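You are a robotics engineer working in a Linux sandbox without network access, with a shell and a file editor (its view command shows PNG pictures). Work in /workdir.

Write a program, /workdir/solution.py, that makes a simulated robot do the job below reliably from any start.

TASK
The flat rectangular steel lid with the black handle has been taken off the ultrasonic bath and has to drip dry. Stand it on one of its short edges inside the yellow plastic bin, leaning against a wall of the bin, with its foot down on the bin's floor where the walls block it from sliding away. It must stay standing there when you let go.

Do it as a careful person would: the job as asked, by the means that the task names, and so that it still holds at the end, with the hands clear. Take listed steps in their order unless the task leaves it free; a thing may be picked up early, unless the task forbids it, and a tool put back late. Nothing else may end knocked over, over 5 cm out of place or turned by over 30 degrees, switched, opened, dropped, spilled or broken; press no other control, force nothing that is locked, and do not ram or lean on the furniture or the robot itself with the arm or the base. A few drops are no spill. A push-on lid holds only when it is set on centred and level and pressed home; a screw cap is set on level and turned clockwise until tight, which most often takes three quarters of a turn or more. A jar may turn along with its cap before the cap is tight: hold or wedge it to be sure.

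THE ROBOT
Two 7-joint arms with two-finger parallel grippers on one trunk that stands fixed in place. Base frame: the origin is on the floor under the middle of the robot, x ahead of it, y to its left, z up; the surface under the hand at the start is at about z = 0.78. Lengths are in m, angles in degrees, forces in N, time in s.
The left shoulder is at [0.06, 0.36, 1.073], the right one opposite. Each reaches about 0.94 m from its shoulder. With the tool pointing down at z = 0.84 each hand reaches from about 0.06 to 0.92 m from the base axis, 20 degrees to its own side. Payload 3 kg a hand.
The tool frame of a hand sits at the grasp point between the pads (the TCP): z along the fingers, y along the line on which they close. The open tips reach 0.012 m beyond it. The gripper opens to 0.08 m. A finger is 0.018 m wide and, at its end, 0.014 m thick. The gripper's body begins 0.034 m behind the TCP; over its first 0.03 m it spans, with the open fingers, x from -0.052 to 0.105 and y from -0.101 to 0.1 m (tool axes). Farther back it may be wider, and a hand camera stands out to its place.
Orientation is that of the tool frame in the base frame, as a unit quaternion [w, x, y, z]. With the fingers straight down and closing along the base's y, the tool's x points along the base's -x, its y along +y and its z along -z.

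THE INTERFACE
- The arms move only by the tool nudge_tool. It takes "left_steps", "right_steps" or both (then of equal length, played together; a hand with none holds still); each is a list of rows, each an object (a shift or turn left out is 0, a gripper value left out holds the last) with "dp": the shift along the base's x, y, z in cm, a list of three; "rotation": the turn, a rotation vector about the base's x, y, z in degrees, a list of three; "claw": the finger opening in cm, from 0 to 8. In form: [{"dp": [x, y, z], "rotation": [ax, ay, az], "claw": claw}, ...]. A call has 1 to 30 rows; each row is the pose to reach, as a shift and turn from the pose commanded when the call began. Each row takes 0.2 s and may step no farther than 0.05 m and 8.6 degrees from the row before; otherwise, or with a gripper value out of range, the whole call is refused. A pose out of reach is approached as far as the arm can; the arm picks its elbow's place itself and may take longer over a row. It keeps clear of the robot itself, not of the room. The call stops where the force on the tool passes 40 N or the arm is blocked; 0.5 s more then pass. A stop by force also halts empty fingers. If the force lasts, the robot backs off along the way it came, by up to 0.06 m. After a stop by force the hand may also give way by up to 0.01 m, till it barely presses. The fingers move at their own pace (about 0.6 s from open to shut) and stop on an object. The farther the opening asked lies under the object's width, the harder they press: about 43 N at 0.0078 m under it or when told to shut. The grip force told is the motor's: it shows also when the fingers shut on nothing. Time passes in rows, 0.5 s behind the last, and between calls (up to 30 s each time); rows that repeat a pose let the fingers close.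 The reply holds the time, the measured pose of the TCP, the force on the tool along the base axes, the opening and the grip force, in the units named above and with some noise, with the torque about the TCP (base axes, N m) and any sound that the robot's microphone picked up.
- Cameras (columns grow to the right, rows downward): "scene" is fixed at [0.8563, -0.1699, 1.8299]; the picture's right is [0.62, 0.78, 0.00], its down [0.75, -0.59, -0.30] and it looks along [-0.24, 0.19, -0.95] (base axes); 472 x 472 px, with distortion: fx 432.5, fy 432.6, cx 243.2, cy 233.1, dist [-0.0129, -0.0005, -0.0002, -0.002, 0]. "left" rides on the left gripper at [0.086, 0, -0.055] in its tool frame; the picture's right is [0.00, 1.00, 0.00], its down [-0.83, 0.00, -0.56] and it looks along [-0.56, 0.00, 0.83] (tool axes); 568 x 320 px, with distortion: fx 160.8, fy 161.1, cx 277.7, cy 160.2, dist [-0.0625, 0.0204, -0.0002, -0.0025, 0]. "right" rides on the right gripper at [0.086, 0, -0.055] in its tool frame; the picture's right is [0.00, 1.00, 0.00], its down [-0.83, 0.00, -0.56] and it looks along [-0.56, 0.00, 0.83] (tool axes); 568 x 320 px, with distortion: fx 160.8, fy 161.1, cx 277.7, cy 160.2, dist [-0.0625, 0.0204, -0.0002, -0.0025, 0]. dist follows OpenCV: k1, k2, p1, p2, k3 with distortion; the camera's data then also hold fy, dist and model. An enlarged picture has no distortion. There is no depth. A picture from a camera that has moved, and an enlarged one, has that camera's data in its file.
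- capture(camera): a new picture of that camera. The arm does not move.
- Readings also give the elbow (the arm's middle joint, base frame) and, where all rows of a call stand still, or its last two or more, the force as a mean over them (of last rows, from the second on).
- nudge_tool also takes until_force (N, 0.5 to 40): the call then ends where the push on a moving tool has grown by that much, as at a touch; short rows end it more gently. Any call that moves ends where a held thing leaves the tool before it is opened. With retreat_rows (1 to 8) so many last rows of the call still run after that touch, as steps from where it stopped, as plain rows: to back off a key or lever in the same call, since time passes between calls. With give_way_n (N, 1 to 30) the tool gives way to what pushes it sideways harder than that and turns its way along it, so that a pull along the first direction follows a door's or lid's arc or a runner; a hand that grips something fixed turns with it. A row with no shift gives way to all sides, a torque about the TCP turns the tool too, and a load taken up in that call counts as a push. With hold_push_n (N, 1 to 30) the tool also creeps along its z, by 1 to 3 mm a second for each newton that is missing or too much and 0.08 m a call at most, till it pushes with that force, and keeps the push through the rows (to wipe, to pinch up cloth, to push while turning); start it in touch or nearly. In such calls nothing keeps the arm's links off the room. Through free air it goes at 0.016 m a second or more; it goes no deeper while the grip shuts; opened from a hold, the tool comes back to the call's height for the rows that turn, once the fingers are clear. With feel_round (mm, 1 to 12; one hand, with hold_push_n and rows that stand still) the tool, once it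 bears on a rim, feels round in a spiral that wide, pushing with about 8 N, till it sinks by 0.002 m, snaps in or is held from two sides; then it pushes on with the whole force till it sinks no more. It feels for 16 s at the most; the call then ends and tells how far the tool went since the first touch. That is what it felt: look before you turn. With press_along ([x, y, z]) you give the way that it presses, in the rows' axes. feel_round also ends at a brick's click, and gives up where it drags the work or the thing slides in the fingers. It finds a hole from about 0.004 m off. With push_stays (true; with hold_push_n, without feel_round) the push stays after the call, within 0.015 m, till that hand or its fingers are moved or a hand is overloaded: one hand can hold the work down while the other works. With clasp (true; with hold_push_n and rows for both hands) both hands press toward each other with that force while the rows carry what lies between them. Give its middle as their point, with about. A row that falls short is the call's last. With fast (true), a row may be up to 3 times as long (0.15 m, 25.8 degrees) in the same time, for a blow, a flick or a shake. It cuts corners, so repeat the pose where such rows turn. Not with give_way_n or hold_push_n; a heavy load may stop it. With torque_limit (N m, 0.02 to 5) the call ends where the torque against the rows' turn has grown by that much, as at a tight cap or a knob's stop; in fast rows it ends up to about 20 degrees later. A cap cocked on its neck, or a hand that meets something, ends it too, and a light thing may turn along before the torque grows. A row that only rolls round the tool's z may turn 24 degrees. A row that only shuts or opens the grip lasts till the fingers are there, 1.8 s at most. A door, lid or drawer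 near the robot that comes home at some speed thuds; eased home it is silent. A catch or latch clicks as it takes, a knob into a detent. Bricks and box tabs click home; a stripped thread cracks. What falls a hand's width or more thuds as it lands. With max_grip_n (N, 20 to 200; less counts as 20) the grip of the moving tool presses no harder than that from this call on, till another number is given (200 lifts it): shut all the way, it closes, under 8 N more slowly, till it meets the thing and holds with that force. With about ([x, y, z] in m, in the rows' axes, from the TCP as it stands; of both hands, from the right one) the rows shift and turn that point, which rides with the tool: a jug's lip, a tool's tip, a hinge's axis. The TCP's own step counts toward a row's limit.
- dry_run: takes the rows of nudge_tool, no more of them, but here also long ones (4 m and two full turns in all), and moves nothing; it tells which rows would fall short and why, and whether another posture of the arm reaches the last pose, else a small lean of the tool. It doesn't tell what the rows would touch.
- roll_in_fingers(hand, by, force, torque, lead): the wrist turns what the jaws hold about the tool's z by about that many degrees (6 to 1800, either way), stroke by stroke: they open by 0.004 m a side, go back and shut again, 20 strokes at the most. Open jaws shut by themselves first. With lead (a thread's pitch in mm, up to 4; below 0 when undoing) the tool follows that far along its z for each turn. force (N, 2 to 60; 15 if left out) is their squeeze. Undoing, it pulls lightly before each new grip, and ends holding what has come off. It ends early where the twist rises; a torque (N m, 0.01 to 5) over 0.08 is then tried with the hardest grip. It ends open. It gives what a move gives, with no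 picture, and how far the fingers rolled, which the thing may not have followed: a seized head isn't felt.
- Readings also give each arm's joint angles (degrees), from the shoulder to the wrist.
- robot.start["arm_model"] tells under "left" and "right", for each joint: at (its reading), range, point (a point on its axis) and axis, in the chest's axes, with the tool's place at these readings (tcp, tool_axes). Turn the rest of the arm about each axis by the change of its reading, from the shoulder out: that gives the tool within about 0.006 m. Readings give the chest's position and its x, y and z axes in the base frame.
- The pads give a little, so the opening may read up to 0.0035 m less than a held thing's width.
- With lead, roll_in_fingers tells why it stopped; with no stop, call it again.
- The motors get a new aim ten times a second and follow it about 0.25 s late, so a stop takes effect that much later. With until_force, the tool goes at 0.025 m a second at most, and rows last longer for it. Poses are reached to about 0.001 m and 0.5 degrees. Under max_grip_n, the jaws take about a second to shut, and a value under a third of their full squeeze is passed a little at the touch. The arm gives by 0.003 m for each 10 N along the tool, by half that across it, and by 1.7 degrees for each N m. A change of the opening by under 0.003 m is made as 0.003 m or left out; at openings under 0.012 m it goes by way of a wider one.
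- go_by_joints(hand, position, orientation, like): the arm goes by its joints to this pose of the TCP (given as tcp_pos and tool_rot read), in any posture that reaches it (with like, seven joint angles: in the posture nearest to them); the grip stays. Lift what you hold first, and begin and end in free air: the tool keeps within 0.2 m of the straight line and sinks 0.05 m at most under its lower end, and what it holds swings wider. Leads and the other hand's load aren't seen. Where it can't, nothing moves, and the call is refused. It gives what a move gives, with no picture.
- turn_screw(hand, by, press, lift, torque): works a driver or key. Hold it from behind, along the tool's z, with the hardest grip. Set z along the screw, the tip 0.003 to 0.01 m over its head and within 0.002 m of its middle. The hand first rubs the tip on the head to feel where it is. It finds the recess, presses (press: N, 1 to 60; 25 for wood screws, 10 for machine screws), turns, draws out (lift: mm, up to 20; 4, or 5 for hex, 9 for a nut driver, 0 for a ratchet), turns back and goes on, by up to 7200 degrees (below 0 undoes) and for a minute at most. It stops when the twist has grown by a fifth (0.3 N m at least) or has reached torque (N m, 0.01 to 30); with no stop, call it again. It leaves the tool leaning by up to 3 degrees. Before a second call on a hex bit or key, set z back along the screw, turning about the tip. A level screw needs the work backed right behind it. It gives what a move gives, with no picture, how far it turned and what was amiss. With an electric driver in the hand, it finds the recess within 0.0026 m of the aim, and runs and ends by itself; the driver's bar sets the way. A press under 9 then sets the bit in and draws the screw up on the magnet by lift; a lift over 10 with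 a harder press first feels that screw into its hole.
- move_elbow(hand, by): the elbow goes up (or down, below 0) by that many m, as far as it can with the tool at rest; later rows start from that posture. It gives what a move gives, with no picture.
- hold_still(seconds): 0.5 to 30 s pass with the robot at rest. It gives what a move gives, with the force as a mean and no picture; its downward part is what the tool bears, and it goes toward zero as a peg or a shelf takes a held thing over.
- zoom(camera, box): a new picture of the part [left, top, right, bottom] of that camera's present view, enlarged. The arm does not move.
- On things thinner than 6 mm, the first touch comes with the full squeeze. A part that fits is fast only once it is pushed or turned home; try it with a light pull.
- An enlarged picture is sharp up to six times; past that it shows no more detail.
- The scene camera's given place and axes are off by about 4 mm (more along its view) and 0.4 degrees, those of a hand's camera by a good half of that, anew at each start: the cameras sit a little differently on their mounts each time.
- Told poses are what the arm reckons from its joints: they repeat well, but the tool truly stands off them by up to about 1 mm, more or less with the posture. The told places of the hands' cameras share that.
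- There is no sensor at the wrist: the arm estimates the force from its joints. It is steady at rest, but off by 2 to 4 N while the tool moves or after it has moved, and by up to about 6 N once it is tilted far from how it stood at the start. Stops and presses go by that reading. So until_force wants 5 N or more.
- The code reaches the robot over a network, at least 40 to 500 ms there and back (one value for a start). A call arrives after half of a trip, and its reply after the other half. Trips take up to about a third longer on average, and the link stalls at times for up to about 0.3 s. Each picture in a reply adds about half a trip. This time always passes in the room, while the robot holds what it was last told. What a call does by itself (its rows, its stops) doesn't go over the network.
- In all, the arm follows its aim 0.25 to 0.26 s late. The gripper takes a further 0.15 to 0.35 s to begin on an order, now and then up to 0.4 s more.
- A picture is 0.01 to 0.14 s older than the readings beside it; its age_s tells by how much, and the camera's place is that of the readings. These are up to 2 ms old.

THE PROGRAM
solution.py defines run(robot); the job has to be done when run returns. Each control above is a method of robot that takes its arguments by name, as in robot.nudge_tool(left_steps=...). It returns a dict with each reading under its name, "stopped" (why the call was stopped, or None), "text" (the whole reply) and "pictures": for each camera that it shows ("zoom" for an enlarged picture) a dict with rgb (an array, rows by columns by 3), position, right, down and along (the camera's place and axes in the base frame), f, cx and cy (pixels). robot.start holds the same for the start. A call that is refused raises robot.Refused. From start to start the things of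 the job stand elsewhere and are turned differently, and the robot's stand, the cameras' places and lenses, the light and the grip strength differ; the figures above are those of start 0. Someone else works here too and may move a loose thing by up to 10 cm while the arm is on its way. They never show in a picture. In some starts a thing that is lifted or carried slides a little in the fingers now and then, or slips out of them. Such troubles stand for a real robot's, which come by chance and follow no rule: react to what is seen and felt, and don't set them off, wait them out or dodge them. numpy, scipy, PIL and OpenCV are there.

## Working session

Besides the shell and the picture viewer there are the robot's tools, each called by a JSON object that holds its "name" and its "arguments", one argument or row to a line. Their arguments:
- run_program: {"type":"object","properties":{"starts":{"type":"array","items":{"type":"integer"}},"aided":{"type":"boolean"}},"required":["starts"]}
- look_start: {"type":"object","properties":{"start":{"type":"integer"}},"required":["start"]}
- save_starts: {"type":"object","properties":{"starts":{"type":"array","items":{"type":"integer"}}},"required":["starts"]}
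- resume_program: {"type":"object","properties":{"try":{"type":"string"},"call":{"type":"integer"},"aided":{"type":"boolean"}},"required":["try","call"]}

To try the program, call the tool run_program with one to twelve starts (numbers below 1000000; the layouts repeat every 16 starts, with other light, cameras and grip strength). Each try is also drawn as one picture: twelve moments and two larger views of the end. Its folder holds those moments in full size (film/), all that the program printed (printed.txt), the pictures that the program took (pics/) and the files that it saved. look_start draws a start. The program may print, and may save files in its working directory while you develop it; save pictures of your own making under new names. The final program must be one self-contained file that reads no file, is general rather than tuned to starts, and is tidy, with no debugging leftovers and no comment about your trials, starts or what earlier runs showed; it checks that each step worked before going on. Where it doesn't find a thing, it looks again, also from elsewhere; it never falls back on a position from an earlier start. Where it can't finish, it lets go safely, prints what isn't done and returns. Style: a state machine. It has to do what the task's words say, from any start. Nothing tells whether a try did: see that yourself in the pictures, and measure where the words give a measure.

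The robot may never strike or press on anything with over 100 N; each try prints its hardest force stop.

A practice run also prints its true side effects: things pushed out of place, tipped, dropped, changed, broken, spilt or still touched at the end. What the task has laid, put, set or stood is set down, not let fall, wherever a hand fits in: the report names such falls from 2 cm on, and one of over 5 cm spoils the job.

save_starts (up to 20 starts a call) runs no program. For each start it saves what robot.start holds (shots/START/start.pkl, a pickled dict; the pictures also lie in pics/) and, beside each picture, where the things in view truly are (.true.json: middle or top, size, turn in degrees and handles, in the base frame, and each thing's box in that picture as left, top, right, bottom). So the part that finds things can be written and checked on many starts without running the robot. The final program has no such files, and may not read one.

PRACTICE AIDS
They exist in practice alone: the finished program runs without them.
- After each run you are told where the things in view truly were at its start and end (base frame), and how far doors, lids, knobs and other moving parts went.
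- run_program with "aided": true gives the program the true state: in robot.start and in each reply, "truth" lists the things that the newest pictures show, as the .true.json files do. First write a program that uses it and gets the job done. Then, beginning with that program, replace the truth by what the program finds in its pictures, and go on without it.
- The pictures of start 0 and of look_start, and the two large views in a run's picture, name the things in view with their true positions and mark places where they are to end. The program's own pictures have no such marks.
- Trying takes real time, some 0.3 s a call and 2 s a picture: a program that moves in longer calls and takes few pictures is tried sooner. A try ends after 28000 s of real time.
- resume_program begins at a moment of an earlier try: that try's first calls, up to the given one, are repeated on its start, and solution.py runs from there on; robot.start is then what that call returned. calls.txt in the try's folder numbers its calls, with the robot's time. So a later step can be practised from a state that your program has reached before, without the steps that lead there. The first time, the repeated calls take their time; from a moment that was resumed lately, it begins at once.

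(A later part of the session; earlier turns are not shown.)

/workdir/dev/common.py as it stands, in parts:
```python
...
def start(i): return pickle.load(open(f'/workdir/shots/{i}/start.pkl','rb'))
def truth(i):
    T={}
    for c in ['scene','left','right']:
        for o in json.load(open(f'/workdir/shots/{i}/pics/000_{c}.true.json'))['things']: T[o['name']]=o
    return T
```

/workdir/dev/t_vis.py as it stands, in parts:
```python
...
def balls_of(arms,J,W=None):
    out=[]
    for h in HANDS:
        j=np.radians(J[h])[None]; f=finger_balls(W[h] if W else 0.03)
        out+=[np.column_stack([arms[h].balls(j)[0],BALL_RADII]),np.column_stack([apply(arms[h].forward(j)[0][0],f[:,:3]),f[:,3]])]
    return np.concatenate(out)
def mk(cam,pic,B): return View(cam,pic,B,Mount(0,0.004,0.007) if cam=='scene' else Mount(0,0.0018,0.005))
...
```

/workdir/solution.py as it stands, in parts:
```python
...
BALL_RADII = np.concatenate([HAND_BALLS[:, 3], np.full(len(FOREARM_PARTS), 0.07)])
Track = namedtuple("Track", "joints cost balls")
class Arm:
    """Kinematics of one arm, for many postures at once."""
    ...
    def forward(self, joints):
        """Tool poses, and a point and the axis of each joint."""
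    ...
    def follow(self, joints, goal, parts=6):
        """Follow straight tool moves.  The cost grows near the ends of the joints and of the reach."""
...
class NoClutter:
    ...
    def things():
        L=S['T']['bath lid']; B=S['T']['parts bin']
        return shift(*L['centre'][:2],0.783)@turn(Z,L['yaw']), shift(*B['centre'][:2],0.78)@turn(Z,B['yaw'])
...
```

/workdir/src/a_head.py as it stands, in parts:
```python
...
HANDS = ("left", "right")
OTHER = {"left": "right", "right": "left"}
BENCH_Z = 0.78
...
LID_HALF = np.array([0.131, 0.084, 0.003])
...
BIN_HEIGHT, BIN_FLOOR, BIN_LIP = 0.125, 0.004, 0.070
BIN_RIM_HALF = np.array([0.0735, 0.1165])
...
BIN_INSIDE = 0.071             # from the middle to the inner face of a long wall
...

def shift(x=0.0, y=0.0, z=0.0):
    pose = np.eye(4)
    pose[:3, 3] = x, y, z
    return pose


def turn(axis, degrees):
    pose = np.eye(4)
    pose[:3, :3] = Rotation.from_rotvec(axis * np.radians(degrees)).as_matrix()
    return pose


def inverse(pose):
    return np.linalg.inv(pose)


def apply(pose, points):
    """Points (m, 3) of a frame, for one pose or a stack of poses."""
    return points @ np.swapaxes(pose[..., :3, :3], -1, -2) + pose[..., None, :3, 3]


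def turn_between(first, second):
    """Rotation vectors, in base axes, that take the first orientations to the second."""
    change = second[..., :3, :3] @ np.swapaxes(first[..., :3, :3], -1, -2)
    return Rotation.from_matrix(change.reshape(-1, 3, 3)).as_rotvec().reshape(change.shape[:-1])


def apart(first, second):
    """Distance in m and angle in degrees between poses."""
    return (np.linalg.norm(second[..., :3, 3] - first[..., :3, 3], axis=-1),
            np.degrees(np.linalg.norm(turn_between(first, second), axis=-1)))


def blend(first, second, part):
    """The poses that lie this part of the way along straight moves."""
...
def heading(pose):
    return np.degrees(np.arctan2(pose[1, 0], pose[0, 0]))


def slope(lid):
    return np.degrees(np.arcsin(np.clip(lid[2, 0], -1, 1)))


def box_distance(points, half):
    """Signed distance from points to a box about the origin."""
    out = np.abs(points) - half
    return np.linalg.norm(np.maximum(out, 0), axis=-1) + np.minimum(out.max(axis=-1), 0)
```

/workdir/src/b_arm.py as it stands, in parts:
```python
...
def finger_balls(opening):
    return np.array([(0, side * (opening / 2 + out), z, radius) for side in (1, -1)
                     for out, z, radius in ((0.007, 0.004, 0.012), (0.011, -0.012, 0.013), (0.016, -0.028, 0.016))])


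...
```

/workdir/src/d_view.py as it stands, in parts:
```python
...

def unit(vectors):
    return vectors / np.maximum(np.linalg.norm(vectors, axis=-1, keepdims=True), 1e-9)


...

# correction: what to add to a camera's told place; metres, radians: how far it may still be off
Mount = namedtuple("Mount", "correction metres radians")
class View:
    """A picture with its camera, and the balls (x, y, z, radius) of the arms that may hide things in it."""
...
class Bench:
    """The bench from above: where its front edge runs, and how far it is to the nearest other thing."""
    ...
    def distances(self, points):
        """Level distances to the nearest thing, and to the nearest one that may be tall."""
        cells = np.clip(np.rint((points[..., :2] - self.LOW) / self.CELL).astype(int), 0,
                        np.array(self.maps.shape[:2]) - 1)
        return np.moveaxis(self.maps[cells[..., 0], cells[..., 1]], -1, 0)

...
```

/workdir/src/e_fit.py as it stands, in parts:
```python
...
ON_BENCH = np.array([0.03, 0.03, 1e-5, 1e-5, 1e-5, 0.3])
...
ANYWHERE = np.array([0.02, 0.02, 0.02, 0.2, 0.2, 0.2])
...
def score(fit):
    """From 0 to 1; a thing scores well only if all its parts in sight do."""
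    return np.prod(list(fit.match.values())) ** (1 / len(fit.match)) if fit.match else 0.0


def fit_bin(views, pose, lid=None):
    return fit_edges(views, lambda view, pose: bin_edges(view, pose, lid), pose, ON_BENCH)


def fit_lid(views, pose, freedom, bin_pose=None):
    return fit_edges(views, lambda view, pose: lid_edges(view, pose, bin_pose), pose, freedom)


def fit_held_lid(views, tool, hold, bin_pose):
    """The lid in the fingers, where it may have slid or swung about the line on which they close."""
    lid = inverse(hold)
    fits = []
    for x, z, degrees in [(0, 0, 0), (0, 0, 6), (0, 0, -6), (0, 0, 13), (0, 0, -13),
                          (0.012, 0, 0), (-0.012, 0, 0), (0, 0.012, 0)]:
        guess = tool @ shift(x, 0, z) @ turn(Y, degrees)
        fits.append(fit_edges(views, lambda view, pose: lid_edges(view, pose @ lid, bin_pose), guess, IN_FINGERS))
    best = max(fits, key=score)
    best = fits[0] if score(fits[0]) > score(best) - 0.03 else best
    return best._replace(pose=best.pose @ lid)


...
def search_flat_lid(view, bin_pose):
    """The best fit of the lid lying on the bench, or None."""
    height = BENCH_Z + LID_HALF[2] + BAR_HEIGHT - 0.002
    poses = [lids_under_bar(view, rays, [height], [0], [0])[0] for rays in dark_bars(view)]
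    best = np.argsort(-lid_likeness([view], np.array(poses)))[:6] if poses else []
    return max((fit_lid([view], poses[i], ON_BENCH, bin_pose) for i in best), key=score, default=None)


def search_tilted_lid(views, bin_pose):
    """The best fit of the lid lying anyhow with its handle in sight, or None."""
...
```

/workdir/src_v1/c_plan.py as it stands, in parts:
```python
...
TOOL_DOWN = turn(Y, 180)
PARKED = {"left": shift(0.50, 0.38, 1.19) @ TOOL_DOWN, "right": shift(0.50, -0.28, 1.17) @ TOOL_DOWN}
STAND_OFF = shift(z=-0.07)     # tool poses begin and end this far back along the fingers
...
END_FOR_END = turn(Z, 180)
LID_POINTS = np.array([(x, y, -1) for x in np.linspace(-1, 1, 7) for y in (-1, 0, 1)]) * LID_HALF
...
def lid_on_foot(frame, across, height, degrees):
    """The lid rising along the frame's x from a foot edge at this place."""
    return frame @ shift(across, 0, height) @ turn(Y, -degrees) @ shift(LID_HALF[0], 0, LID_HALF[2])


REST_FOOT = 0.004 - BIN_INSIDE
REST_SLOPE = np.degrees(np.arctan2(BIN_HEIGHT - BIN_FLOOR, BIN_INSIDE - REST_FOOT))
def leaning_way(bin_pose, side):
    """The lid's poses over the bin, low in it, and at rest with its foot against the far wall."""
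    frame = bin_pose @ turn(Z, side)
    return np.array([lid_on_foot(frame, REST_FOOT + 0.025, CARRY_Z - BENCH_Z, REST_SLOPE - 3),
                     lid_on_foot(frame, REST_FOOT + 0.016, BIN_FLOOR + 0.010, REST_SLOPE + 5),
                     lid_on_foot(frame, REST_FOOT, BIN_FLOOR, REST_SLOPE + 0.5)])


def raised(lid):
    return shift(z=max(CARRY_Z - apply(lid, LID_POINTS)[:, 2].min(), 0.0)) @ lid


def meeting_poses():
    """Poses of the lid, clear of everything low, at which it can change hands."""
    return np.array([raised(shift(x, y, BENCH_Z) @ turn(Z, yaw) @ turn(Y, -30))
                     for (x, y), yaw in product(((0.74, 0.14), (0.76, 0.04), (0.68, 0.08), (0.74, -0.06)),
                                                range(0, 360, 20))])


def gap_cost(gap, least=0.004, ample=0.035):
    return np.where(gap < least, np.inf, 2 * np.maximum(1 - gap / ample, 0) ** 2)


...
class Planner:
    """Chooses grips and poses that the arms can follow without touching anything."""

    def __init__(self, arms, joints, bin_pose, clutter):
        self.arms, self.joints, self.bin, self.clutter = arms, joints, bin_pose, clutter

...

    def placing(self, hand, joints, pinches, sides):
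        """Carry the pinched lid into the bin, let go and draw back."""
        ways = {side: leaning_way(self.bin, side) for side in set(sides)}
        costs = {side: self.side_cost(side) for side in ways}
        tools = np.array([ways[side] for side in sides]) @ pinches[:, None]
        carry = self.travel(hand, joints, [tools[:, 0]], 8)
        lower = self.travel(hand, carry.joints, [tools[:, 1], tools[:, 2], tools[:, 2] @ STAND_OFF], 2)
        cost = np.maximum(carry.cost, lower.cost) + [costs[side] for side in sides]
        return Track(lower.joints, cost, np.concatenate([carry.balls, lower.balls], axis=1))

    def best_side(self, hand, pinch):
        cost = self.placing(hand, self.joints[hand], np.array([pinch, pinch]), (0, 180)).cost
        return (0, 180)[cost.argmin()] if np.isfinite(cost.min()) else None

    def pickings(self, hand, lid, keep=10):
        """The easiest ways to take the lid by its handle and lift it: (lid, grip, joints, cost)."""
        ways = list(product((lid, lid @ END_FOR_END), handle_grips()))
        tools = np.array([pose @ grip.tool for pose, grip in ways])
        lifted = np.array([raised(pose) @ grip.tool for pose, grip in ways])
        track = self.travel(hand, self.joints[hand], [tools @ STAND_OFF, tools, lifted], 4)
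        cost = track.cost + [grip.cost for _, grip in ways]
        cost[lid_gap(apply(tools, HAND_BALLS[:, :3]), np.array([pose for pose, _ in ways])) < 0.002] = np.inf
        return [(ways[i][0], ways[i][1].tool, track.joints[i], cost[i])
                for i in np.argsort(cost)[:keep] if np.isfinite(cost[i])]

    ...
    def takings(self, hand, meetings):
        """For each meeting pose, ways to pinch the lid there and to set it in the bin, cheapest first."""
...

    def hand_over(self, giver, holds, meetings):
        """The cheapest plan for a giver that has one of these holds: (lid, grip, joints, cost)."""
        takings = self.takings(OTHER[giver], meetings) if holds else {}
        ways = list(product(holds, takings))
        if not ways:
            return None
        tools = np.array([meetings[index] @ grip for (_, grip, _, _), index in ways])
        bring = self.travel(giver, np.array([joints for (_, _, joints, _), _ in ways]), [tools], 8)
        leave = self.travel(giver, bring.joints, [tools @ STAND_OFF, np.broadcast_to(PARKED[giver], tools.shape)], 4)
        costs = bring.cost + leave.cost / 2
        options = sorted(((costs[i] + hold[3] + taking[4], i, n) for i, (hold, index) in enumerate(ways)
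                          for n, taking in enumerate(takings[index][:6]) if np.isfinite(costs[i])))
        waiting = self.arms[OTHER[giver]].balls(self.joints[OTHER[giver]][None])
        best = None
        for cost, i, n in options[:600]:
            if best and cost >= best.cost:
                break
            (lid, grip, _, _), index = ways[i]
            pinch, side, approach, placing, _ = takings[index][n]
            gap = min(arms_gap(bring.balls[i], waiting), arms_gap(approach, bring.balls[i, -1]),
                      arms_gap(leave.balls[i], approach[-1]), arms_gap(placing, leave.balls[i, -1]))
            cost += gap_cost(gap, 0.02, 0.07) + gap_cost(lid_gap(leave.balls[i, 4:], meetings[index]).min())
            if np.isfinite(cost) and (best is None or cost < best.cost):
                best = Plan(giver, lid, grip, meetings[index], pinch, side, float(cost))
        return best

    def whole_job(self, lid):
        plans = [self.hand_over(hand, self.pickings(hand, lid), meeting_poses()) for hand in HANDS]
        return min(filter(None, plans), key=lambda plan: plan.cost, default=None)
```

```bash
cd /workdir && python3 - <<'E'
p='src/c_plan.py'; s=open(p).read()
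s=s.replace('''    """The lid's poses over the bin, low in it, and at rest with its foot against the far wall."""''','''    """The lid's poses over the bin, low in it, and set down: its foot at the far wall, its back just off the rim."""''')
s=s.replace("lid_on_foot(frame, REST_FOOT, BIN_FLOOR, REST_SLOPE + 0.5)","lid_on_foot(frame, REST_FOOT + 0.001, BIN_FLOOR, REST_SLOPE + 2)")
a=s.index('def meeting_poses'); b=s.index('def gap_cost')
s=s[:a]+'''def bin_gap(points, bin_pose):
    local = apply(inverse(bin_pose), points) - BIN_HEIGHT / 2 * Z
    return box_distance(local, np.append(BIN_RIM_HALF, BIN_HEIGHT / 2))


def lifted(lid, bin_pose):
    """The lid raised from where it lies, and drawn off the bin if it could catch on the rim."""
    near = bin_gap(apply(lid, LID_POINTS), bin_pose).min() < 0.03
    return shift(*(0.02 * near * unit(lid[:2, 3] - bin_pose[:2, 3]))) @ raised(lid)


'''+s[b:]
a=s.index('    def __init__(self, arms, joints, bin_pose, clutter)'); b=s.index('    def placing(')
s=s[:a]+'''    def __init__(self, arms, joints, bin_pose, bench):
        self.arms, self.joints, self.bin, self.bench = arms, joints, bin_pose, bench

    def room_gap(self, points, radii):
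        """Least gap from balls (n, ..., m, 3) to the bench, the bin and the other things.

        The outlines of the other things are rough, so they make a way dear but never rule it out.
        """
        gap = np.minimum(bin_gap(points, self.bin), points[..., 2] - BENCH_Z) - radii
        return np.minimum(gap, np.maximum(self.bench.gap(points) - radii, 0.008)).reshape(len(points), -1).min(axis=1)

    def swing_cost(self, first, last, holds):
        """What it costs that a carried lid comes near the tall things between these tool poses."""
        lids = np.array([blend(first, last, part) @ inverse(holds) for part in np.linspace(0.1, 1, 6)])
        return gap_cost(self.bench.distances(apply(lids, LID_POINTS))[1].min(axis=(0, 2)) + 0.004, ample=0.05)

    def travel(self, hand, joints, goals, parts=5, holds=None):
        """Follow one straight move after the other, counting strain, nearness and turning."""
        arm, cost, extra, balls = self.arms[hand], 0.0, 0.0, []
        for goal in goals:
            joints = np.broadcast_to(joints, (len(goal), 7))
            first = arm.forward(joints)[0]
            extra = extra + 0.002 * apart(first, goal)[1] + (0 if holds is None else self.swing_cost(first, goal, holds))
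            joints, strain, swept = arm.follow(joints, goal, parts)
            cost = np.maximum(cost, strain + gap_cost(self.room_gap(swept, BALL_RADII)))
            balls.append(swept)
        return Track(joints, cost + extra, np.concatenate(balls, axis=1))

    def meetings(self):
        """Poses of the lid at which it can change hands, and their costs: best is free bench beneath it."""
        places = np.array([(self.bench.edge + depth, y, BENCH_Z + 0.01)
                           for depth, y in product((0.08, 0.14), np.arange(-0.12, 0.29, 0.08))])
        room = np.minimum(bin_gap(places, self.bin), self.bench.distances(places)[0])
        costs = 1.5 * np.maximum(1 - room / 0.15, 0) ** 2 + np.abs(places[:, 1] - self.bin[1, 3])
        ways = list(product(np.argsort(costs)[:7], range(0, 360, 20)))
        return (np.array([raised(shift(*places[i]) @ turn(Z, yaw) @ turn(Y, -30)) for i, yaw in ways]),
                costs[[i for i, _ in ways]])

    def side_cost(self, side):
        """The lid should lean over free bench and not toward the machines behind it."""
        rest = leaning_way(self.bin, side)[-1]
        room = self.bench.distances(apply(rest, LID_POINTS[-3:]))[0].min()
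        return 8 * max(np.cos(np.radians(heading(rest))) - 0.2, 0) + gap_cost(room + 0.02)

'''+s[b:]
s=s.replace("carry = self.travel(hand, joints, [tools[:, 0]], 8)","carry = self.travel(hand, joints, [tools[:, 0]], 8, pinches)")
s=s.replace('''        lifted = np.array([raised(pose) @ grip.tool for pose, grip in ways])
        track = self.travel(hand, self.joints[hand], [tools @ STAND_OFF, tools, lifted], 4)''','''        lift = lifted(lid, self.bin) @ inverse(lid)
        track = self.travel(hand, self.joints[hand], [tools @ STAND_OFF, tools, lift @ tools], 4)''')
s=s.replace("    def hand_over(self, giver, holds, meetings):","    def hand_over(self, giver, holds):")
s=s.replace("        takings = self.takings(OTHER[giver], meetings) if holds else {}","        meetings, meeting_costs = self.meetings()\n        takings = self.takings(OTHER[giver], meetings) if holds else {}")
s=s.replace('''        tools = np.array([meetings[index] @ grip for (_, grip, _, _), index in ways])
        bring = self.travel(giver, np.array([joints for (_, _, joints, _), _ in ways]), [tools], 8)''','''        where = [index for _, index in ways]
        grips = np.array([grip for (_, grip, _, _), _ in ways])
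        tools = meetings[where] @ grips
        bring = self.travel(giver, np.array([joints for (_, _, joints, _), _ in ways]), [tools], 8, grips)''')
s=s.replace("costs = bring.cost + leave.cost / 2","costs = bring.cost + leave.cost / 2 + meeting_costs[where]")
s=s.replace("self.hand_over(hand, self.pickings(hand, lid), meeting_poses())","self.hand_over(hand, self.pickings(hand, lid))")
open(p,'w').write(s)

p='src/d_view.py'; s=open(p).read()
a=s.index('def unit('); b=s.index('# correction:')
helpers=s[a:b]; s=s[:a]+s[b:]; open(p,'w').write(s)
p='src/a_head.py'; s=open(p).read()
s=s.replace('def shift(',helpers+'def shift(',1); open(p,'w').write(s)

p='src/e_fit.py'; s=open(p).read()
s=s.replace('''def fit_held_lid(''','''def fit_lying_lid(views, pose, bin_pose):
    """The lid where it lies: flat on the bench, unless another pose fits clearly better."""
    free = fit_lid(views, pose, ANYWHERE, bin_pose)
    flat = fit_lid(views, shift(*free.pose[:2, 3], BENCH_Z + LID_HALF[2]) @ turn(Z, heading(free.pose)), ON_BENCH, bin_pose)
    return flat if score(flat) > score(free) - 0.06 else free


def fit_held_lid(''')
open(p,'w').write(s)
E
cat > src/f_robot.py <<'E'


# ---------------------------------------------------------------- the robot's hands and eyes

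class Trouble(Exception):
    """A step did not go as it should."""


# The longest shift and turn of one row.
Pace = namedtuple("Pace", "metres degrees")
FREE, LOADED, CAREFUL, GENTLE = Pace(0.035, 6), Pace(0.025, 5), Pace(0.015, 3), Pace(0.005, 1.5)

CAMERAS = ("scene", *HANDS)
CLEAR_Z = 1.08                 # a hand rises this high before it goes home
TOUCH = 10                     # N


class Hands:
    """Moves the arms and keeps their latest readings."""

    def __init__(self, robot):
        self.robot, self.readings = robot, robot.start
        self.arms = {hand: Arm(robot.start, hand) for hand in HANDS}

    def tool(self, hand):
        w, x, y, z = self.readings[f"{hand}_tool_rot"]
        pose = shift(*self.readings[f"{hand}_tcp_pos"])
        pose[:3, :3] = Rotation.from_quat([x, y, z, w]).as_matrix()
        return pose

    def joints(self):
        return {hand: np.radians(self.readings[f"{hand}_joint angles"]) for hand in HANDS}

    def holds(self, hand):
        return 0.003 < self.readings[f"{hand}_width"] < 0.012

    def is_at(self, hand, goal, metres=0.006, degrees=3):
        distance, angle = apart(self.tool(hand), goal)
        return distance < metres and angle < degrees

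    def balls(self):
        """Balls (x, y, z, radius) that cover both arms."""
        found = []
        for hand, joints in self.joints().items():
            fingers = finger_balls(self.readings[f"{hand}_width"])
            found.append(np.column_stack([self.arms[hand].balls(joints[None])[0], BALL_RADII]))
            found.append(np.column_stack([apply(self.tool(hand), fingers[:, :3]), fingers[:, 3]]))
        return np.concatenate(found)

    def wait(self, seconds):
        self.readings = self.robot.hold_still(seconds=seconds)

    def fingers(self, hand, opening):
        self.readings = self.robot.nudge_tool(**{f"{hand}_steps": [{"claw": 100 * opening}] * 2})

    def drive(self, hand, goal, pace, **options):
        """A straight move that starts and ends softly."""
        tool = self.tool(hand)
        distance, angle = apart(tool, goal)
        count = min(int(max(distance / pace.metres, angle / pace.degrees)) + 2, 30)
        speeds = np.minimum(np.minimum(np.arange(count), np.arange(count)[::-1]) + 1, 3)
        way, swing = 100 * (goal - tool)[:3, 3], np.degrees(turn_between(tool, goal))
        rows = [{"dp": (part * way).tolist(), "rotation": (part * swing).tolist()}
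                for part in np.cumsum(speeds) / speeds.sum()]
        self.readings = self.robot.nudge_tool(**{f"{hand}_steps": rows}, **options)

    def move(self, hand, goal, pace, **options):
        """A straight move that has to arrive."""
        self.drive(hand, goal, pace, **options)
        if self.readings["stopped"] or not self.is_at(hand, goal):
            raise Trouble(f"the {hand} hand did not arrive: {self.readings['stopped'] or 'out of reach'}")

    def go_home(self, hand, goal):
        """Take an empty hand to a pose high over the bench, by its joints if it is wound up."""
        if not self.is_at(hand, goal):
            self.drive(hand, goal, FREE)
        if not self.is_at(hand, goal, 0.02, 10):
            x, y, z, w = Rotation.from_matrix(goal[:3, :3]).as_quat()
            self.readings = self.robot.go_by_joints(hand=hand, position=goal[:3, 3].tolist(), orientation=[w, x, y, z],
                                                    like=list(self.robot.start[f"{hand}_joint angles"]))

    def withdraw(self, hand):
        """Draw an empty hand back along its fingers, up, and out of the way."""
        if not self.is_at(hand, PARKED[hand], 0.02, 10):
            self.drive(hand, self.tool(hand) @ STAND_OFF, CAREFUL)
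            if self.tool(hand)[2, 3] < CLEAR_Z - 0.02:
                self.drive(hand, shift(z=CLEAR_Z - self.tool(hand)[2, 3]) @ self.tool(hand), FREE)
            self.go_home(hand, PARKED[hand])


class Eyes:
    """Takes pictures, and learns from the hands' cameras how far the scene camera is off."""

    def __init__(self, robot, hands):
        self.robot, self.hands = robot, hands
        self.mounts = {"scene": Mount(np.zeros(3), 0.004, 0.007), **dict.fromkeys(HANDS, Mount(np.zeros(3), 0.0018, 0.005))}
        self.first_views = {camera: self.view(camera, robot.start["pictures"][camera]) for camera in CAMERAS}
        self.first_tools = {hand: hands.tool(hand) for hand in HANDS}

    def view(self, camera, picture):
        return View(camera, picture, self.hands.balls(), self.mounts[camera])

    def whole(self, camera):
        return self.view(camera, self.robot.capture(camera=camera)["pictures"][camera])

    def close_ups(self, points):
        """From each camera that has these points before it, the part of its picture round them."""
        views = []
        for camera, first in self.first_views.items():
            back = self.first_tools[camera] @ inverse(self.hands.tool(camera)) if camera in HANDS else np.eye(4)
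            box = first.box(apply(back, points))
            if box and np.max(np.subtract(box[2:], box[:2]) / first.size) > 0.75:
                views.append(self.whole(camera))
            elif box:
                views.append(self.view(camera, self.robot.zoom(camera=camera, box=box)["pictures"]["zoom"]))
        return views

    def calibrate(self, fit):
        correction = self.mounts["scene"].correction - fit.offsets.get("scene", 0.0)
        self.mounts["scene"] = Mount(correction, 0.0025, 0.002)
E
cat > src/g_job.py <<'E'


# ---------------------------------------------------------------- the job

LOOKOUTS = (PARKED,
            {"left": shift(0.58, 0.24, 1.14) @ TOOL_DOWN, "right": shift(0.58, -0.12, 1.14) @ TOOL_DOWN},
            {"left": shift(0.42, 0.50, 1.20) @ TOOL_DOWN, "right": shift(0.42, -0.45, 1.20) @ TOOL_DOWN})
HANDLE_OPENING, PLATE_OPENING = 0.032, 0.055
LIKELY, SURE = 0.45, 0.62      # scores of a fit
MOST_RETRIES = 2               # with the lid in a hand, before it is laid back
MOST_SETBACKS = 8              # in all

CORNERS = np.array(list(product((-1, 1), repeat=3)))


def round_lid(lid):
    return apply(lid, CORNERS * (LID_HALF + 0.02))


def round_bin(bin_pose):
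    return apply(bin_pose, CORNERS * np.append(BIN_RIM_HALF + 0.015, BIN_HEIGHT / 2) + BIN_HEIGHT / 2 * Z)


def stands_in_bin(lid, bin_pose):
    """Does the lid lean, with a short edge on the bin's floor and close to a wall?"""
    foot = apply(inverse(bin_pose) @ lid, LID_POINTS[:3] if slope(lid) > 0 else LID_POINTS[-3:])
    return (abs(slope(lid)) > REST_SLOPE - 6 and np.all(np.abs(foot[:, 2] - BIN_FLOOR) < 0.014)
            and np.all(np.abs(np.abs(foot[:, 0]) - BIN_INSIDE) < 0.02) and np.all(np.abs(foot[:, 1]) < BIN_RIM_HALF[1] + 0.005))


class Job:
    """The state machine.  Each state does one step, checks it, and returns the next state or None."""

    def __init__(self, robot):
        self.hands = Hands(robot)
        self.eyes = Eyes(robot, self.hands)
        self.bin = self.lid = self.bench = self.plan = self.side = None
        self.lay_down = None                   # where the lid last lay flat on the bench
        self.holder = self.hold = None         # the hand that has the lid, and its tool in the lid's frame
        self.set_down = False
        self.setbacks = self.retries = 0

    # States

    def survey(self):
        """Find the bin and the lid, from elsewhere if need be."""
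        for lookout in LOOKOUTS:
            for hand in HANDS:
                self.hands.go_home(hand, lookout[hand])
            if self.find_both():
                break
        else:
            raise Trouble("the bin and the lid are not both in sight")
        for hand in HANDS:
            self.hands.go_home(hand, PARKED[hand])
        return self.finish if self.set_down and stands_in_bin(self.lid, self.bin) else self.choose

    def choose(self):
        """Choose the hands' parts, their grips and the wall to lean on."""
        if self.setbacks > MOST_SETBACKS:
            return self.give_up
        self.plan = self.planner().whole_job(self.lid)
        if self.plan is None:
            raise Trouble("the arms cannot get the lid from where it lies into the bin")
        self.lid, self.retries = self.plan.lid, 0
        return self.grasp

    def grasp(self):
        """Take the lid by its handle, looking on the way whether it is still there."""
        hand, grip = self.plan.giver, self.plan.grip
        self.hands.fingers(hand, HANDLE_OPENING)
        self.hands.move(hand, self.lid @ grip @ STAND_OFF, FREE)
        self.eyes.calibrate(self.measure_lying_lid())
        self.hands.move(hand, self.lid @ grip @ STAND_OFF, CAREFUL)
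        self.hands.move(hand, self.lid @ grip, CAREFUL, until_force=TOUCH)
        self.measure_lying_lid()
        if not self.hands.is_at(hand, self.lid @ grip, 0.009, 8):
            raise Trouble("the handle is not between the fingers")
        self.set_down = False
        self.take(hand, grip)
        return self.lift

    def lift(self):
        self.bear(lifted(self.lid, self.bin), CAREFUL)
        self.bear(self.plan.meeting, LOADED)
        return self.hand_over

    def hand_over(self):
        self.pass_to(OTHER[self.plan.giver], self.plan.pinch, PLATE_OPENING)
        return self.carry

    def carry(self):
        """Find the bin once more and bring the lid over it."""
        views = [self.eyes.whole(camera) for camera in CAMERAS]
        if not self.find_bin(views, self.held_lid()):
            raise Trouble("the bin is not in sight")
        self.side = self.planner().best_side(self.holder, self.hold)
        if self.side is None:
            return self.put_back
        self.bear(leaning_way(self.bin, self.side)[0], LOADED)
        return self.lower

    def lower(self):
        """Set the foot on the bin's floor at the far wall, measuring the lid and the bin before each move."""
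        for stage, pace in ((0, CAREFUL), (1, CAREFUL), (2, GENTLE)):
            self.measure_over_bin()
            self.bear(leaning_way(self.bin, self.side)[stage], pace, until_force=TOUCH)
        self.measure_over_bin()
        if not stands_in_bin(self.held_lid(), self.bin):
            raise Trouble("the lid's foot is not on the bin's floor")
        return self.release

    def release(self):
        self.lid, self.set_down = self.held_lid(), True
        self.let_go(PLATE_OPENING)
        return self.check

    def check(self):
        """See that the lid stands by itself."""
        self.hands.wait(2)
        views = self.eyes.close_ups(np.concatenate([round_lid(self.lid), round_bin(self.bin)]))
        lid, bin_fit = fit_lid(views, self.lid, ANYWHERE, self.bin), fit_bin(views, self.bin, self.lid)
        stands = min(score(lid), score(bin_fit)) > SURE and stands_in_bin(lid.pose, bin_fit.pose)
        return self.finish if stands else self.survey

    def finish(self):
        print("Done: the lid stands in the bin.")

    def recover(self):
        """Clear the empty hands away, then go on from where the lid now is."""
        self.hands.wait(1)
        if self.holder and not self.hands.holds(self.holder):
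            self.holder = None
        for hand in HANDS:
            if hand != self.holder:
                if self.hands.readings[f"{hand}_width"] < HANDLE_OPENING / 2:
                    self.hands.fingers(hand, HANDLE_OPENING)
                self.hands.withdraw(hand)
        if self.holder is None:
            return self.give_up if self.setbacks > MOST_SETBACKS else self.survey
        self.bear(raised(self.held_lid()), CAREFUL)
        self.bear(self.plan.meeting, LOADED)
        self.retries += 1
        if self.retries > MOST_RETRIES or self.setbacks > MOST_SETBACKS:
            return self.put_back
        return self.hand_over if self.holder == self.plan.giver else self.carry

    def put_back(self):
        """Lay the lid flat on the bench again, to start afresh."""
        if self.holder != self.plan.giver:
            self.pass_to(self.plan.giver, self.plan.grip, HANDLE_OPENING)
        spots = np.array([self.lay_down, self.lay_down @ END_FOR_END])
        ways = self.planner().travel(self.holder, self.hands.joints()[self.holder], [spots @ self.hold])
        spot = spots[ways.cost.argmin()]
        self.bear(raised(spot), LOADED)
        self.put_down()
        self.setbacks += 1
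        return self.survey

    def give_up(self):
        if self.holder:
            self.put_down()
        print("Not done: the lid does not stand in the bin.")

    def after(self, state, trouble):
        """The state that follows on a trouble."""
        print(f"Setback in {state.__name__}: {trouble}")
        self.setbacks += 1
        if state == self.give_up:
            return print("Not done: the lid does not stand in the bin.")
        return self.give_up if self.setbacks > MOST_SETBACKS + 2 else self.recover

    # Looking

    def planner(self):
        return Planner(self.hands.arms, self.hands.joints(), self.bin, self.bench)

    def held_lid(self):
        return self.hands.tool(self.holder) @ inverse(self.hold)

    def find_bin(self, views, lid=None, least=SURE):
        for guess in bin_guesses(views, self.bin):
            fit = max((fit_bin(views, pose, lid) for pose in (guess, guess @ END_FOR_END)), key=score)
            if score(fit) > least:
                self.bin = fit.pose
                return True
        return False

    def find_lid(self, views):
        for guess in lid_guesses(views, self.bin):
            rough = fit_lying_lid(views, guess, self.bin)
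            if score(rough) > LIKELY:
                fit = fit_lying_lid(self.eyes.close_ups(round_lid(rough.pose)), rough.pose, self.bin)
                if score(fit) > SURE:
                    self.lid = fit.pose
                    return True
        return False

    def find_both(self):
        views = [self.eyes.whole(camera) for camera in CAMERAS]
        if not (self.find_bin(views, least=LIKELY) and self.find_lid(views) and self.find_bin(views, self.lid)):
            return False
        self.bench = Bench(views[0], self.bin, self.lid)
        if self.lay_down is None or self.lid[2, 3] < BENCH_Z + 0.006:
            self.lay_down = laid_flat(self.lid)
        return True

    def measure_lying_lid(self):
        fit = fit_lying_lid(self.eyes.close_ups(round_lid(self.lid)), self.lid, self.bin)
        if score(fit) < SURE:
            raise Trouble("the lid is no longer where it lay")
        self.lid = fit.pose
        return fit

    def measure_hold(self, views):
        tool = self.hands.tool(self.holder)
        fit = fit_held_lid(views, tool, self.hold, self.bin)
        if score(fit) < SURE:
            raise Trouble("the lid is not seen in the fingers")
        self.hold = inverse(fit.pose) @ tool

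    def measure_over_bin(self):
        views = self.eyes.close_ups(np.concatenate([round_lid(self.held_lid()), round_bin(self.bin)]))
        self.measure_hold(views)
        fit = fit_bin(views, self.bin, self.held_lid())
        if score(fit) < SURE:
            raise Trouble("the bin is no longer where it stood")
        self.bin = fit.pose

    # Handling

    def take(self, hand, hold):
        self.hands.fingers(hand, 0.0)
        if not self.hands.holds(hand):
            raise Trouble(f"the {hand} hand did not get hold of the lid")
        self.holder, self.hold = hand, hold

    def bear(self, lid, pace, **options):
        """Move the held lid to a pose."""
        self.hands.move(self.holder, lid @ self.hold, pace, **options)
        if not self.hands.holds(self.holder):
            raise Trouble("the lid has slipped out")

    def pass_to(self, hand, hold, opening):
        """The free hand takes the lid; only then the other lets go and leaves."""
        giver = self.holder
        self.hands.fingers(hand, opening)
        self.measure_hold(self.eyes.close_ups(round_lid(self.held_lid())))
        self.hands.move(hand, self.held_lid() @ hold @ STAND_OFF, FREE)
        self.measure_hold(self.eyes.close_ups(round_lid(self.held_lid())))
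        self.hands.move(hand, self.held_lid() @ hold @ STAND_OFF, CAREFUL)
        self.hands.move(hand, self.held_lid() @ hold, CAREFUL, until_force=TOUCH)
        self.take(hand, hold)
        self.hands.fingers(giver, HANDLE_OPENING)
        self.hands.withdraw(giver)
        if not self.hands.holds(hand):
            raise Trouble("the lid has slipped out")

    def put_down(self):
        """Lower the held lid till it touches, and leave it there."""
        height = apply(self.held_lid(), LID_POINTS)[:, 2].min() - BENCH_Z
        self.hands.drive(self.holder, shift(z=-height - 0.002) @ self.hands.tool(self.holder), CAREFUL, until_force=TOUCH)
        self.let_go(HANDLE_OPENING)

    def let_go(self, opening):
        hand, self.holder = self.holder, None
        self.hands.fingers(hand, opening)
        self.hands.withdraw(hand)


def run(robot):
    job = Job(robot)
    state = job.survey
    while state:
        try:
            state = state()
        except (Trouble, robot.Refused) as trouble:
            state = job.after(state, trouble)
E
python3 - <<'E'
p='/workdir/src/e_fit.py'; s=open(p).read()
s=s.replace("shift(*free.pose[:2, 3], BENCH_Z + LID_HALF[2]) @ turn(Z, heading(free.pose))","laid_flat(free.pose)")
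s+='''

def bin_guesses(views, last):
    """Poses at which the bin may stand, the cheapest to find first."""
    if last is not None:
        yield last
    yield from (fit.pose for fit in map(search_bin, views) if fit)


def lid_guesses(views, bin_pose):
    """Poses at which the lid may lie, the cheapest to find first."""
    yield from (fit.pose for fit in (search_flat_lid(view, bin_pose) for view in views) if fit)
    yield from (fit.pose for fit in [search_tilted_lid(views, bin_pose)] if fit)
'''
open(p,'w').write(s)
p='/workdir/src/c_plan.py'; s=open(p).read()
s=s.replace('def raised(lid):','''def laid_flat(lid):
    return shift(*lid[:2, 3], BENCH_Z + LID_HALF[2]) @ turn(Z, heading(lid))


def raised(lid):''')
open(p,'w').write(s)
E
cat > dev/harness.py <<'E'


# ======== dev harness
import pickle, sys, time, traceback
class Proxy:
    def __init__(s,robot):
        s._r=robot; s.start=robot.start; s.Refused=robot.Refused; s.log=[('start',{},robot.start)]; s.T={}; s.upd(robot.start); s.clock=0
    def upd(s,r):
        t=r.get('truth')
        if t:
            for o in (t['things'] if isinstance(t,dict) else t): s.T[o['name']]=o
    def __getattr__(s,name):
        def f(**kw):
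            r=getattr(s._r,name)(**kw); s.log.append((name,kw,r)); s.upd(r)
            if 'clock' in r:
                s.clock=r['clock']
                extra=[l for l in r['text'].split('\n') if l.strip() and not l.startswith(('left','right','clock','chest'))]
                hs=[h for h in HANDS if h+'_steps' in kw or kw.get('hand')==h]
                print(f'  #{len(s.log)-1} {name} t={s.clock}',*[f"{h} n={len(kw.get(h+'_steps',[]))} p={r[h+'_tcp_pos']} F={r[h+'_force']} w={r[h+'_width']} g={r[h+'_grasp_force']} q={np.round(r[h+'_joint angles']).astype(int).tolist()}" for h in hs],r['stopped'] or '',*extra)
            return r
        return f
def _instrument(P):
    G=globals(); np.set_printoptions(precision=1,suppress=True,linewidth=200)
    def wrap(name,thing):
        f=G[name]
        def g(views,*a,**k):
            if G.get('_depth'): return f(views,*a,**k)
            G['_depth']=1
            try: r=f(views,*a,**k)
            finally: G['_depth']=0
            T=P.T.get(thing); e=''
            if T:
                c=apply(r.pose,np.array([[0,0,.0125 if thing=='bath lid' else .0625]]))[0]
                e=f"ERR {1000*(c-T['centre'])} {(heading(r.pose)-T['yaw']+90)%180-90:.1f}"
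            d=''
            if name=='fit_held_lid':
                c=inverse(a[0])@r.pose@a[1]; d=f'slid {1000*c[:3,3]} {np.degrees(turn_between(np.eye(4),c))}'
            if len(views)>1: print(f"    #{len(P.log)-1} {name} {''.join(v.camera[0] for v in views)} {score(r):.2f}",'/'.join(f'{r.match[k]:.2f}' for k in sorted(r.match)),np.round(r.pose[:3,3],3).tolist(),f'hd {heading(r.pose):.0f} sl {slope(r.pose):.1f}',d,e)
            return r
        G[name]=g
    for n in ('fit_lying_lid','fit_held_lid','fit_lid'): wrap(n,'bath lid')
    wrap('fit_bin','parts bin')
    def st(name):
        f=getattr(Job,name)
        def g(self):
            print('STATE',name); t=time.process_time(); r=f(self)
            if name=='choose' and self.plan:
                p=self.plan; print(f"  PLAN {p.giver} cost {p.cost:.2f} gripz {np.round(p.grip[:3,2],2).tolist()} meet {np.round(p.meeting[:3,3],2).tolist()} yaw {heading(p.meeting):.0f} pinch {np.round(p.pinch[:2,3],3).tolist()} dir {np.round(p.pinch[:2,2],2).tolist()} lean {heading(leaning_way(self.bin,p.side)[2]):.0f} edge {self.bench.edge:.3f} cpu {time.process_time()-t:.1f}")
            return r
        g.__name__=name; setattr(Job,name,g)
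    for n in 'survey choose grasp lift hand_over carry lower release check recover put_back give_up'.split(): st(n)
_run=run
def run(robot):
    real=sys.stdout; sys.stdout=out=open('out.txt','w',buffering=1)
    P=Proxy(robot); _instrument(P)
    try: _run(P)
    except Exception: traceback.print_exc(file=out)
    finally:
        sys.stdout=real; out.close(); pickle.dump(P.log,open('log.pkl','wb'))
        print(*[l.strip()[:90] for l in open('out.txt') if l.startswith(('Setback','Done','Not done','Traceback'))],sep=' | ')
E
cat > dev/t_plan.py <<'E'
import sys,time; sys.path.insert(0,'/workdir/dev')
from t_vis import *
def describe(p):
    if p is None: return None
    g=p.grip; pin=p.pinch
    return f"{p.giver} cost {p.cost:.2f} gripz {np.round(g[:3,2],2).tolist()} meet {np.round(p.meeting[:3,3],2).tolist()} yaw {heading(p.meeting):.0f} pinch at {np.round(pin[:2,3],3).tolist()} dir {np.round(pin[:2,2],2).tolist()}"
def setup(i):
    s=start(i); T=truth(i); arms={h:Arm(s,h) for h in HANDS}
    J={h:arms[h].follow(np.radians(s[h+'_joint angles']),PARKED[h][None]).joints[0] for h in HANDS}
    L=T['bath lid']; B=T['parts bin']
    lid=shift(*L['centre'][:2],0.783)@turn(Z,L['yaw']); b=shift(*B['centre'][:2],0.78)@turn(Z,B['yaw'])
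    be=Bench(mk('scene',s['pictures']['scene'],balls_of(arms,{h:s[h+'_joint angles'] for h in HANDS})),b,lid)
    return Planner(arms,J,b,be),lid,b,be
if __name__=='__main__':
  for i in map(int,sys.argv[1:]):
    pl,lid,b,be=setup(i)
    t=time.time(); p=pl.whole_job(lid)
    print(i,f'{time.time()-t:.1f}s edge {be.edge:.2f} bin',np.round(b[:2,3],2).tolist(),'lid',np.round(lid[:2,3],2).tolist(),describe(p), p and round(heading(leaning_way(b,p.side)[-1])),flush=True)
E
python3 dev/t_plan.py $(seq 0 15); cat src/*.py dev/harness.py > solution.py
```

```text
0 1.6s edge 0.63 bin [0.74, -0.15] lid [0.76, 0.25] left cost 0.87 gripz [0.0, 0.0, -1.0] meet [0.71, 0.12, 0.99] yaw -80 pinch at [0.112, 0.0] dir [-1.0, 0.0] -129
1 1.6s edge 0.63 bin [0.85, -0.13] lid [0.83, 0.21] left cost 1.69 gripz [0.0, 0.17, -0.98] meet [0.71, 0.12, 0.99] yaw -80 pinch at [0.112, 0.0] dir [-1.0, 0.0] -135
2 1.3s edge 0.62 bin [0.85, -0.1] lid [0.9, 0.19] left cost 2.33 gripz [0.41, 0.0, -0.91] meet [0.7, 0.12, 0.99] yaw -80 pinch at [0.112, 0.0] dir [-1.0, 0.0] -104
3 1.2s edge 0.62 bin [0.82, -0.02] lid [0.74, 0.33] left cost 1.24 gripz [-0.21, 0.0, -0.98] meet [0.7, 0.2, 0.99] yaw -160 pinch at [0.112, 0.065] dir [-0.97, -0.26] 140
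4 1.2s edge 0.62 bin [0.81, -0.1] lid [0.74, 0.26] left cost 1.14 gripz [-0.0, 0.0, -1.0] meet [0.76, 0.12, 0.99] yaw -100 pinch at [0.112, -0.065] dir [-0.26, 0.97] -111
5 1.1s edge 0.62 bin [0.86, -0.02] lid [0.77, 0.26] left cost 2.05 gripz [-0.21, 0.0, -0.98] meet [0.7, 0.2, 0.99] yaw 160 pinch at [0.112, 0.065] dir [-0.71, -0.71] 106
6 1.4s edge 0.58 bin [0.73, 0.05] lid [0.71, 0.3] left cost 1.68 gripz [-0.21, 0.0, -0.98] meet [0.66, 0.28, 0.99] yaw 160 pinch at [0.112, 0.065] dir [-0.71, -0.71] 107
7 1.4s edge 0.64 bin [0.8, -0.14] lid [0.87, 0.09] left cost 2.94 gripz [-0.41, 0.16, -0.9] meet [0.72, 0.12, 0.99] yaw 160 pinch at [0.112, 0.065] dir [-0.71, -0.71] 92
8 1.0s edge 0.63 bin [0.82, -0.11] lid [0.72, 0.25] left cost 0.94 gripz [0.0, 0.0, -1.0] meet [0.77, 0.2, 0.99] yaw -100 pinch at [0.112, 0.0] dir [-1.0, 0.0] 170
9 3.3s edge 0.57 bin [0.76, -0.16] lid [0.68, 0.09] left cost 0.92 gripz [-0.21, 0.0, -0.98] meet [0.65, 0.12, 0.99] yaw 180 pinch at [0.112, 0.065] dir [-0.5, -0.87] 170
10 1.7s edge 0.68 bin [0.78, -0.17] lid [0.88, 0.15] left cost 2.80 gripz [0.41, 0.16, -0.9] meet [0.76, 0.12, 0.99] yaw -100 pinch at [0.112, 0.065] dir [-1.0, 0.0] 175
11 1.4s edge 0.68 bin [0.92, -0.03] lid [0.8, 0.27] left cost 1.00 gripz [0.0, 0.0, -1.0] meet [0.76, -0.12, 0.99] yaw -60 pinch at [0.112, -0.065] dir [-0.97, 0.26] -132
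12 2.1s edge 0.63 bin [0.76, 0.04] lid [0.74, 0.29] left cost 1.89 gripz [-0.21, 0.0, -0.98] meet [0.71, 0.28, 0.99] yaw 180 pinch at [0.112, 0.065] dir [-0.87, -0.5] 128
13 2.7s edge 0.67 bin [0.83, -0.17] lid [0.79, 0.06] left cost 2.10 gripz [0.21, 0.0, -0.98] meet [0.75, 0.12, 0.99] yaw -80 pinch at [0.112, 0.0] dir [-1.0, 0.0] -104
14 1.9s edge 0.63 bin [0.81, -0.07] lid [0.72, 0.26] left cost 1.29 gripz [-0.21, 0.0, -0.98] meet [0.71, 0.2, 0.99] yaw -140 pinch at [0.112, 0.0] dir [-1.0, 0.0] 143
15 1.2s edge 0.68 bin [0.88, -0.02] lid [0.8, 0.28] left cost 2.03 gripz [-0.0, 0.0, -1.0] meet [0.76, 0.2, 0.99] yaw -100 pinch at [0.112, -0.065] dir [-0.87, 0.5] -81
```

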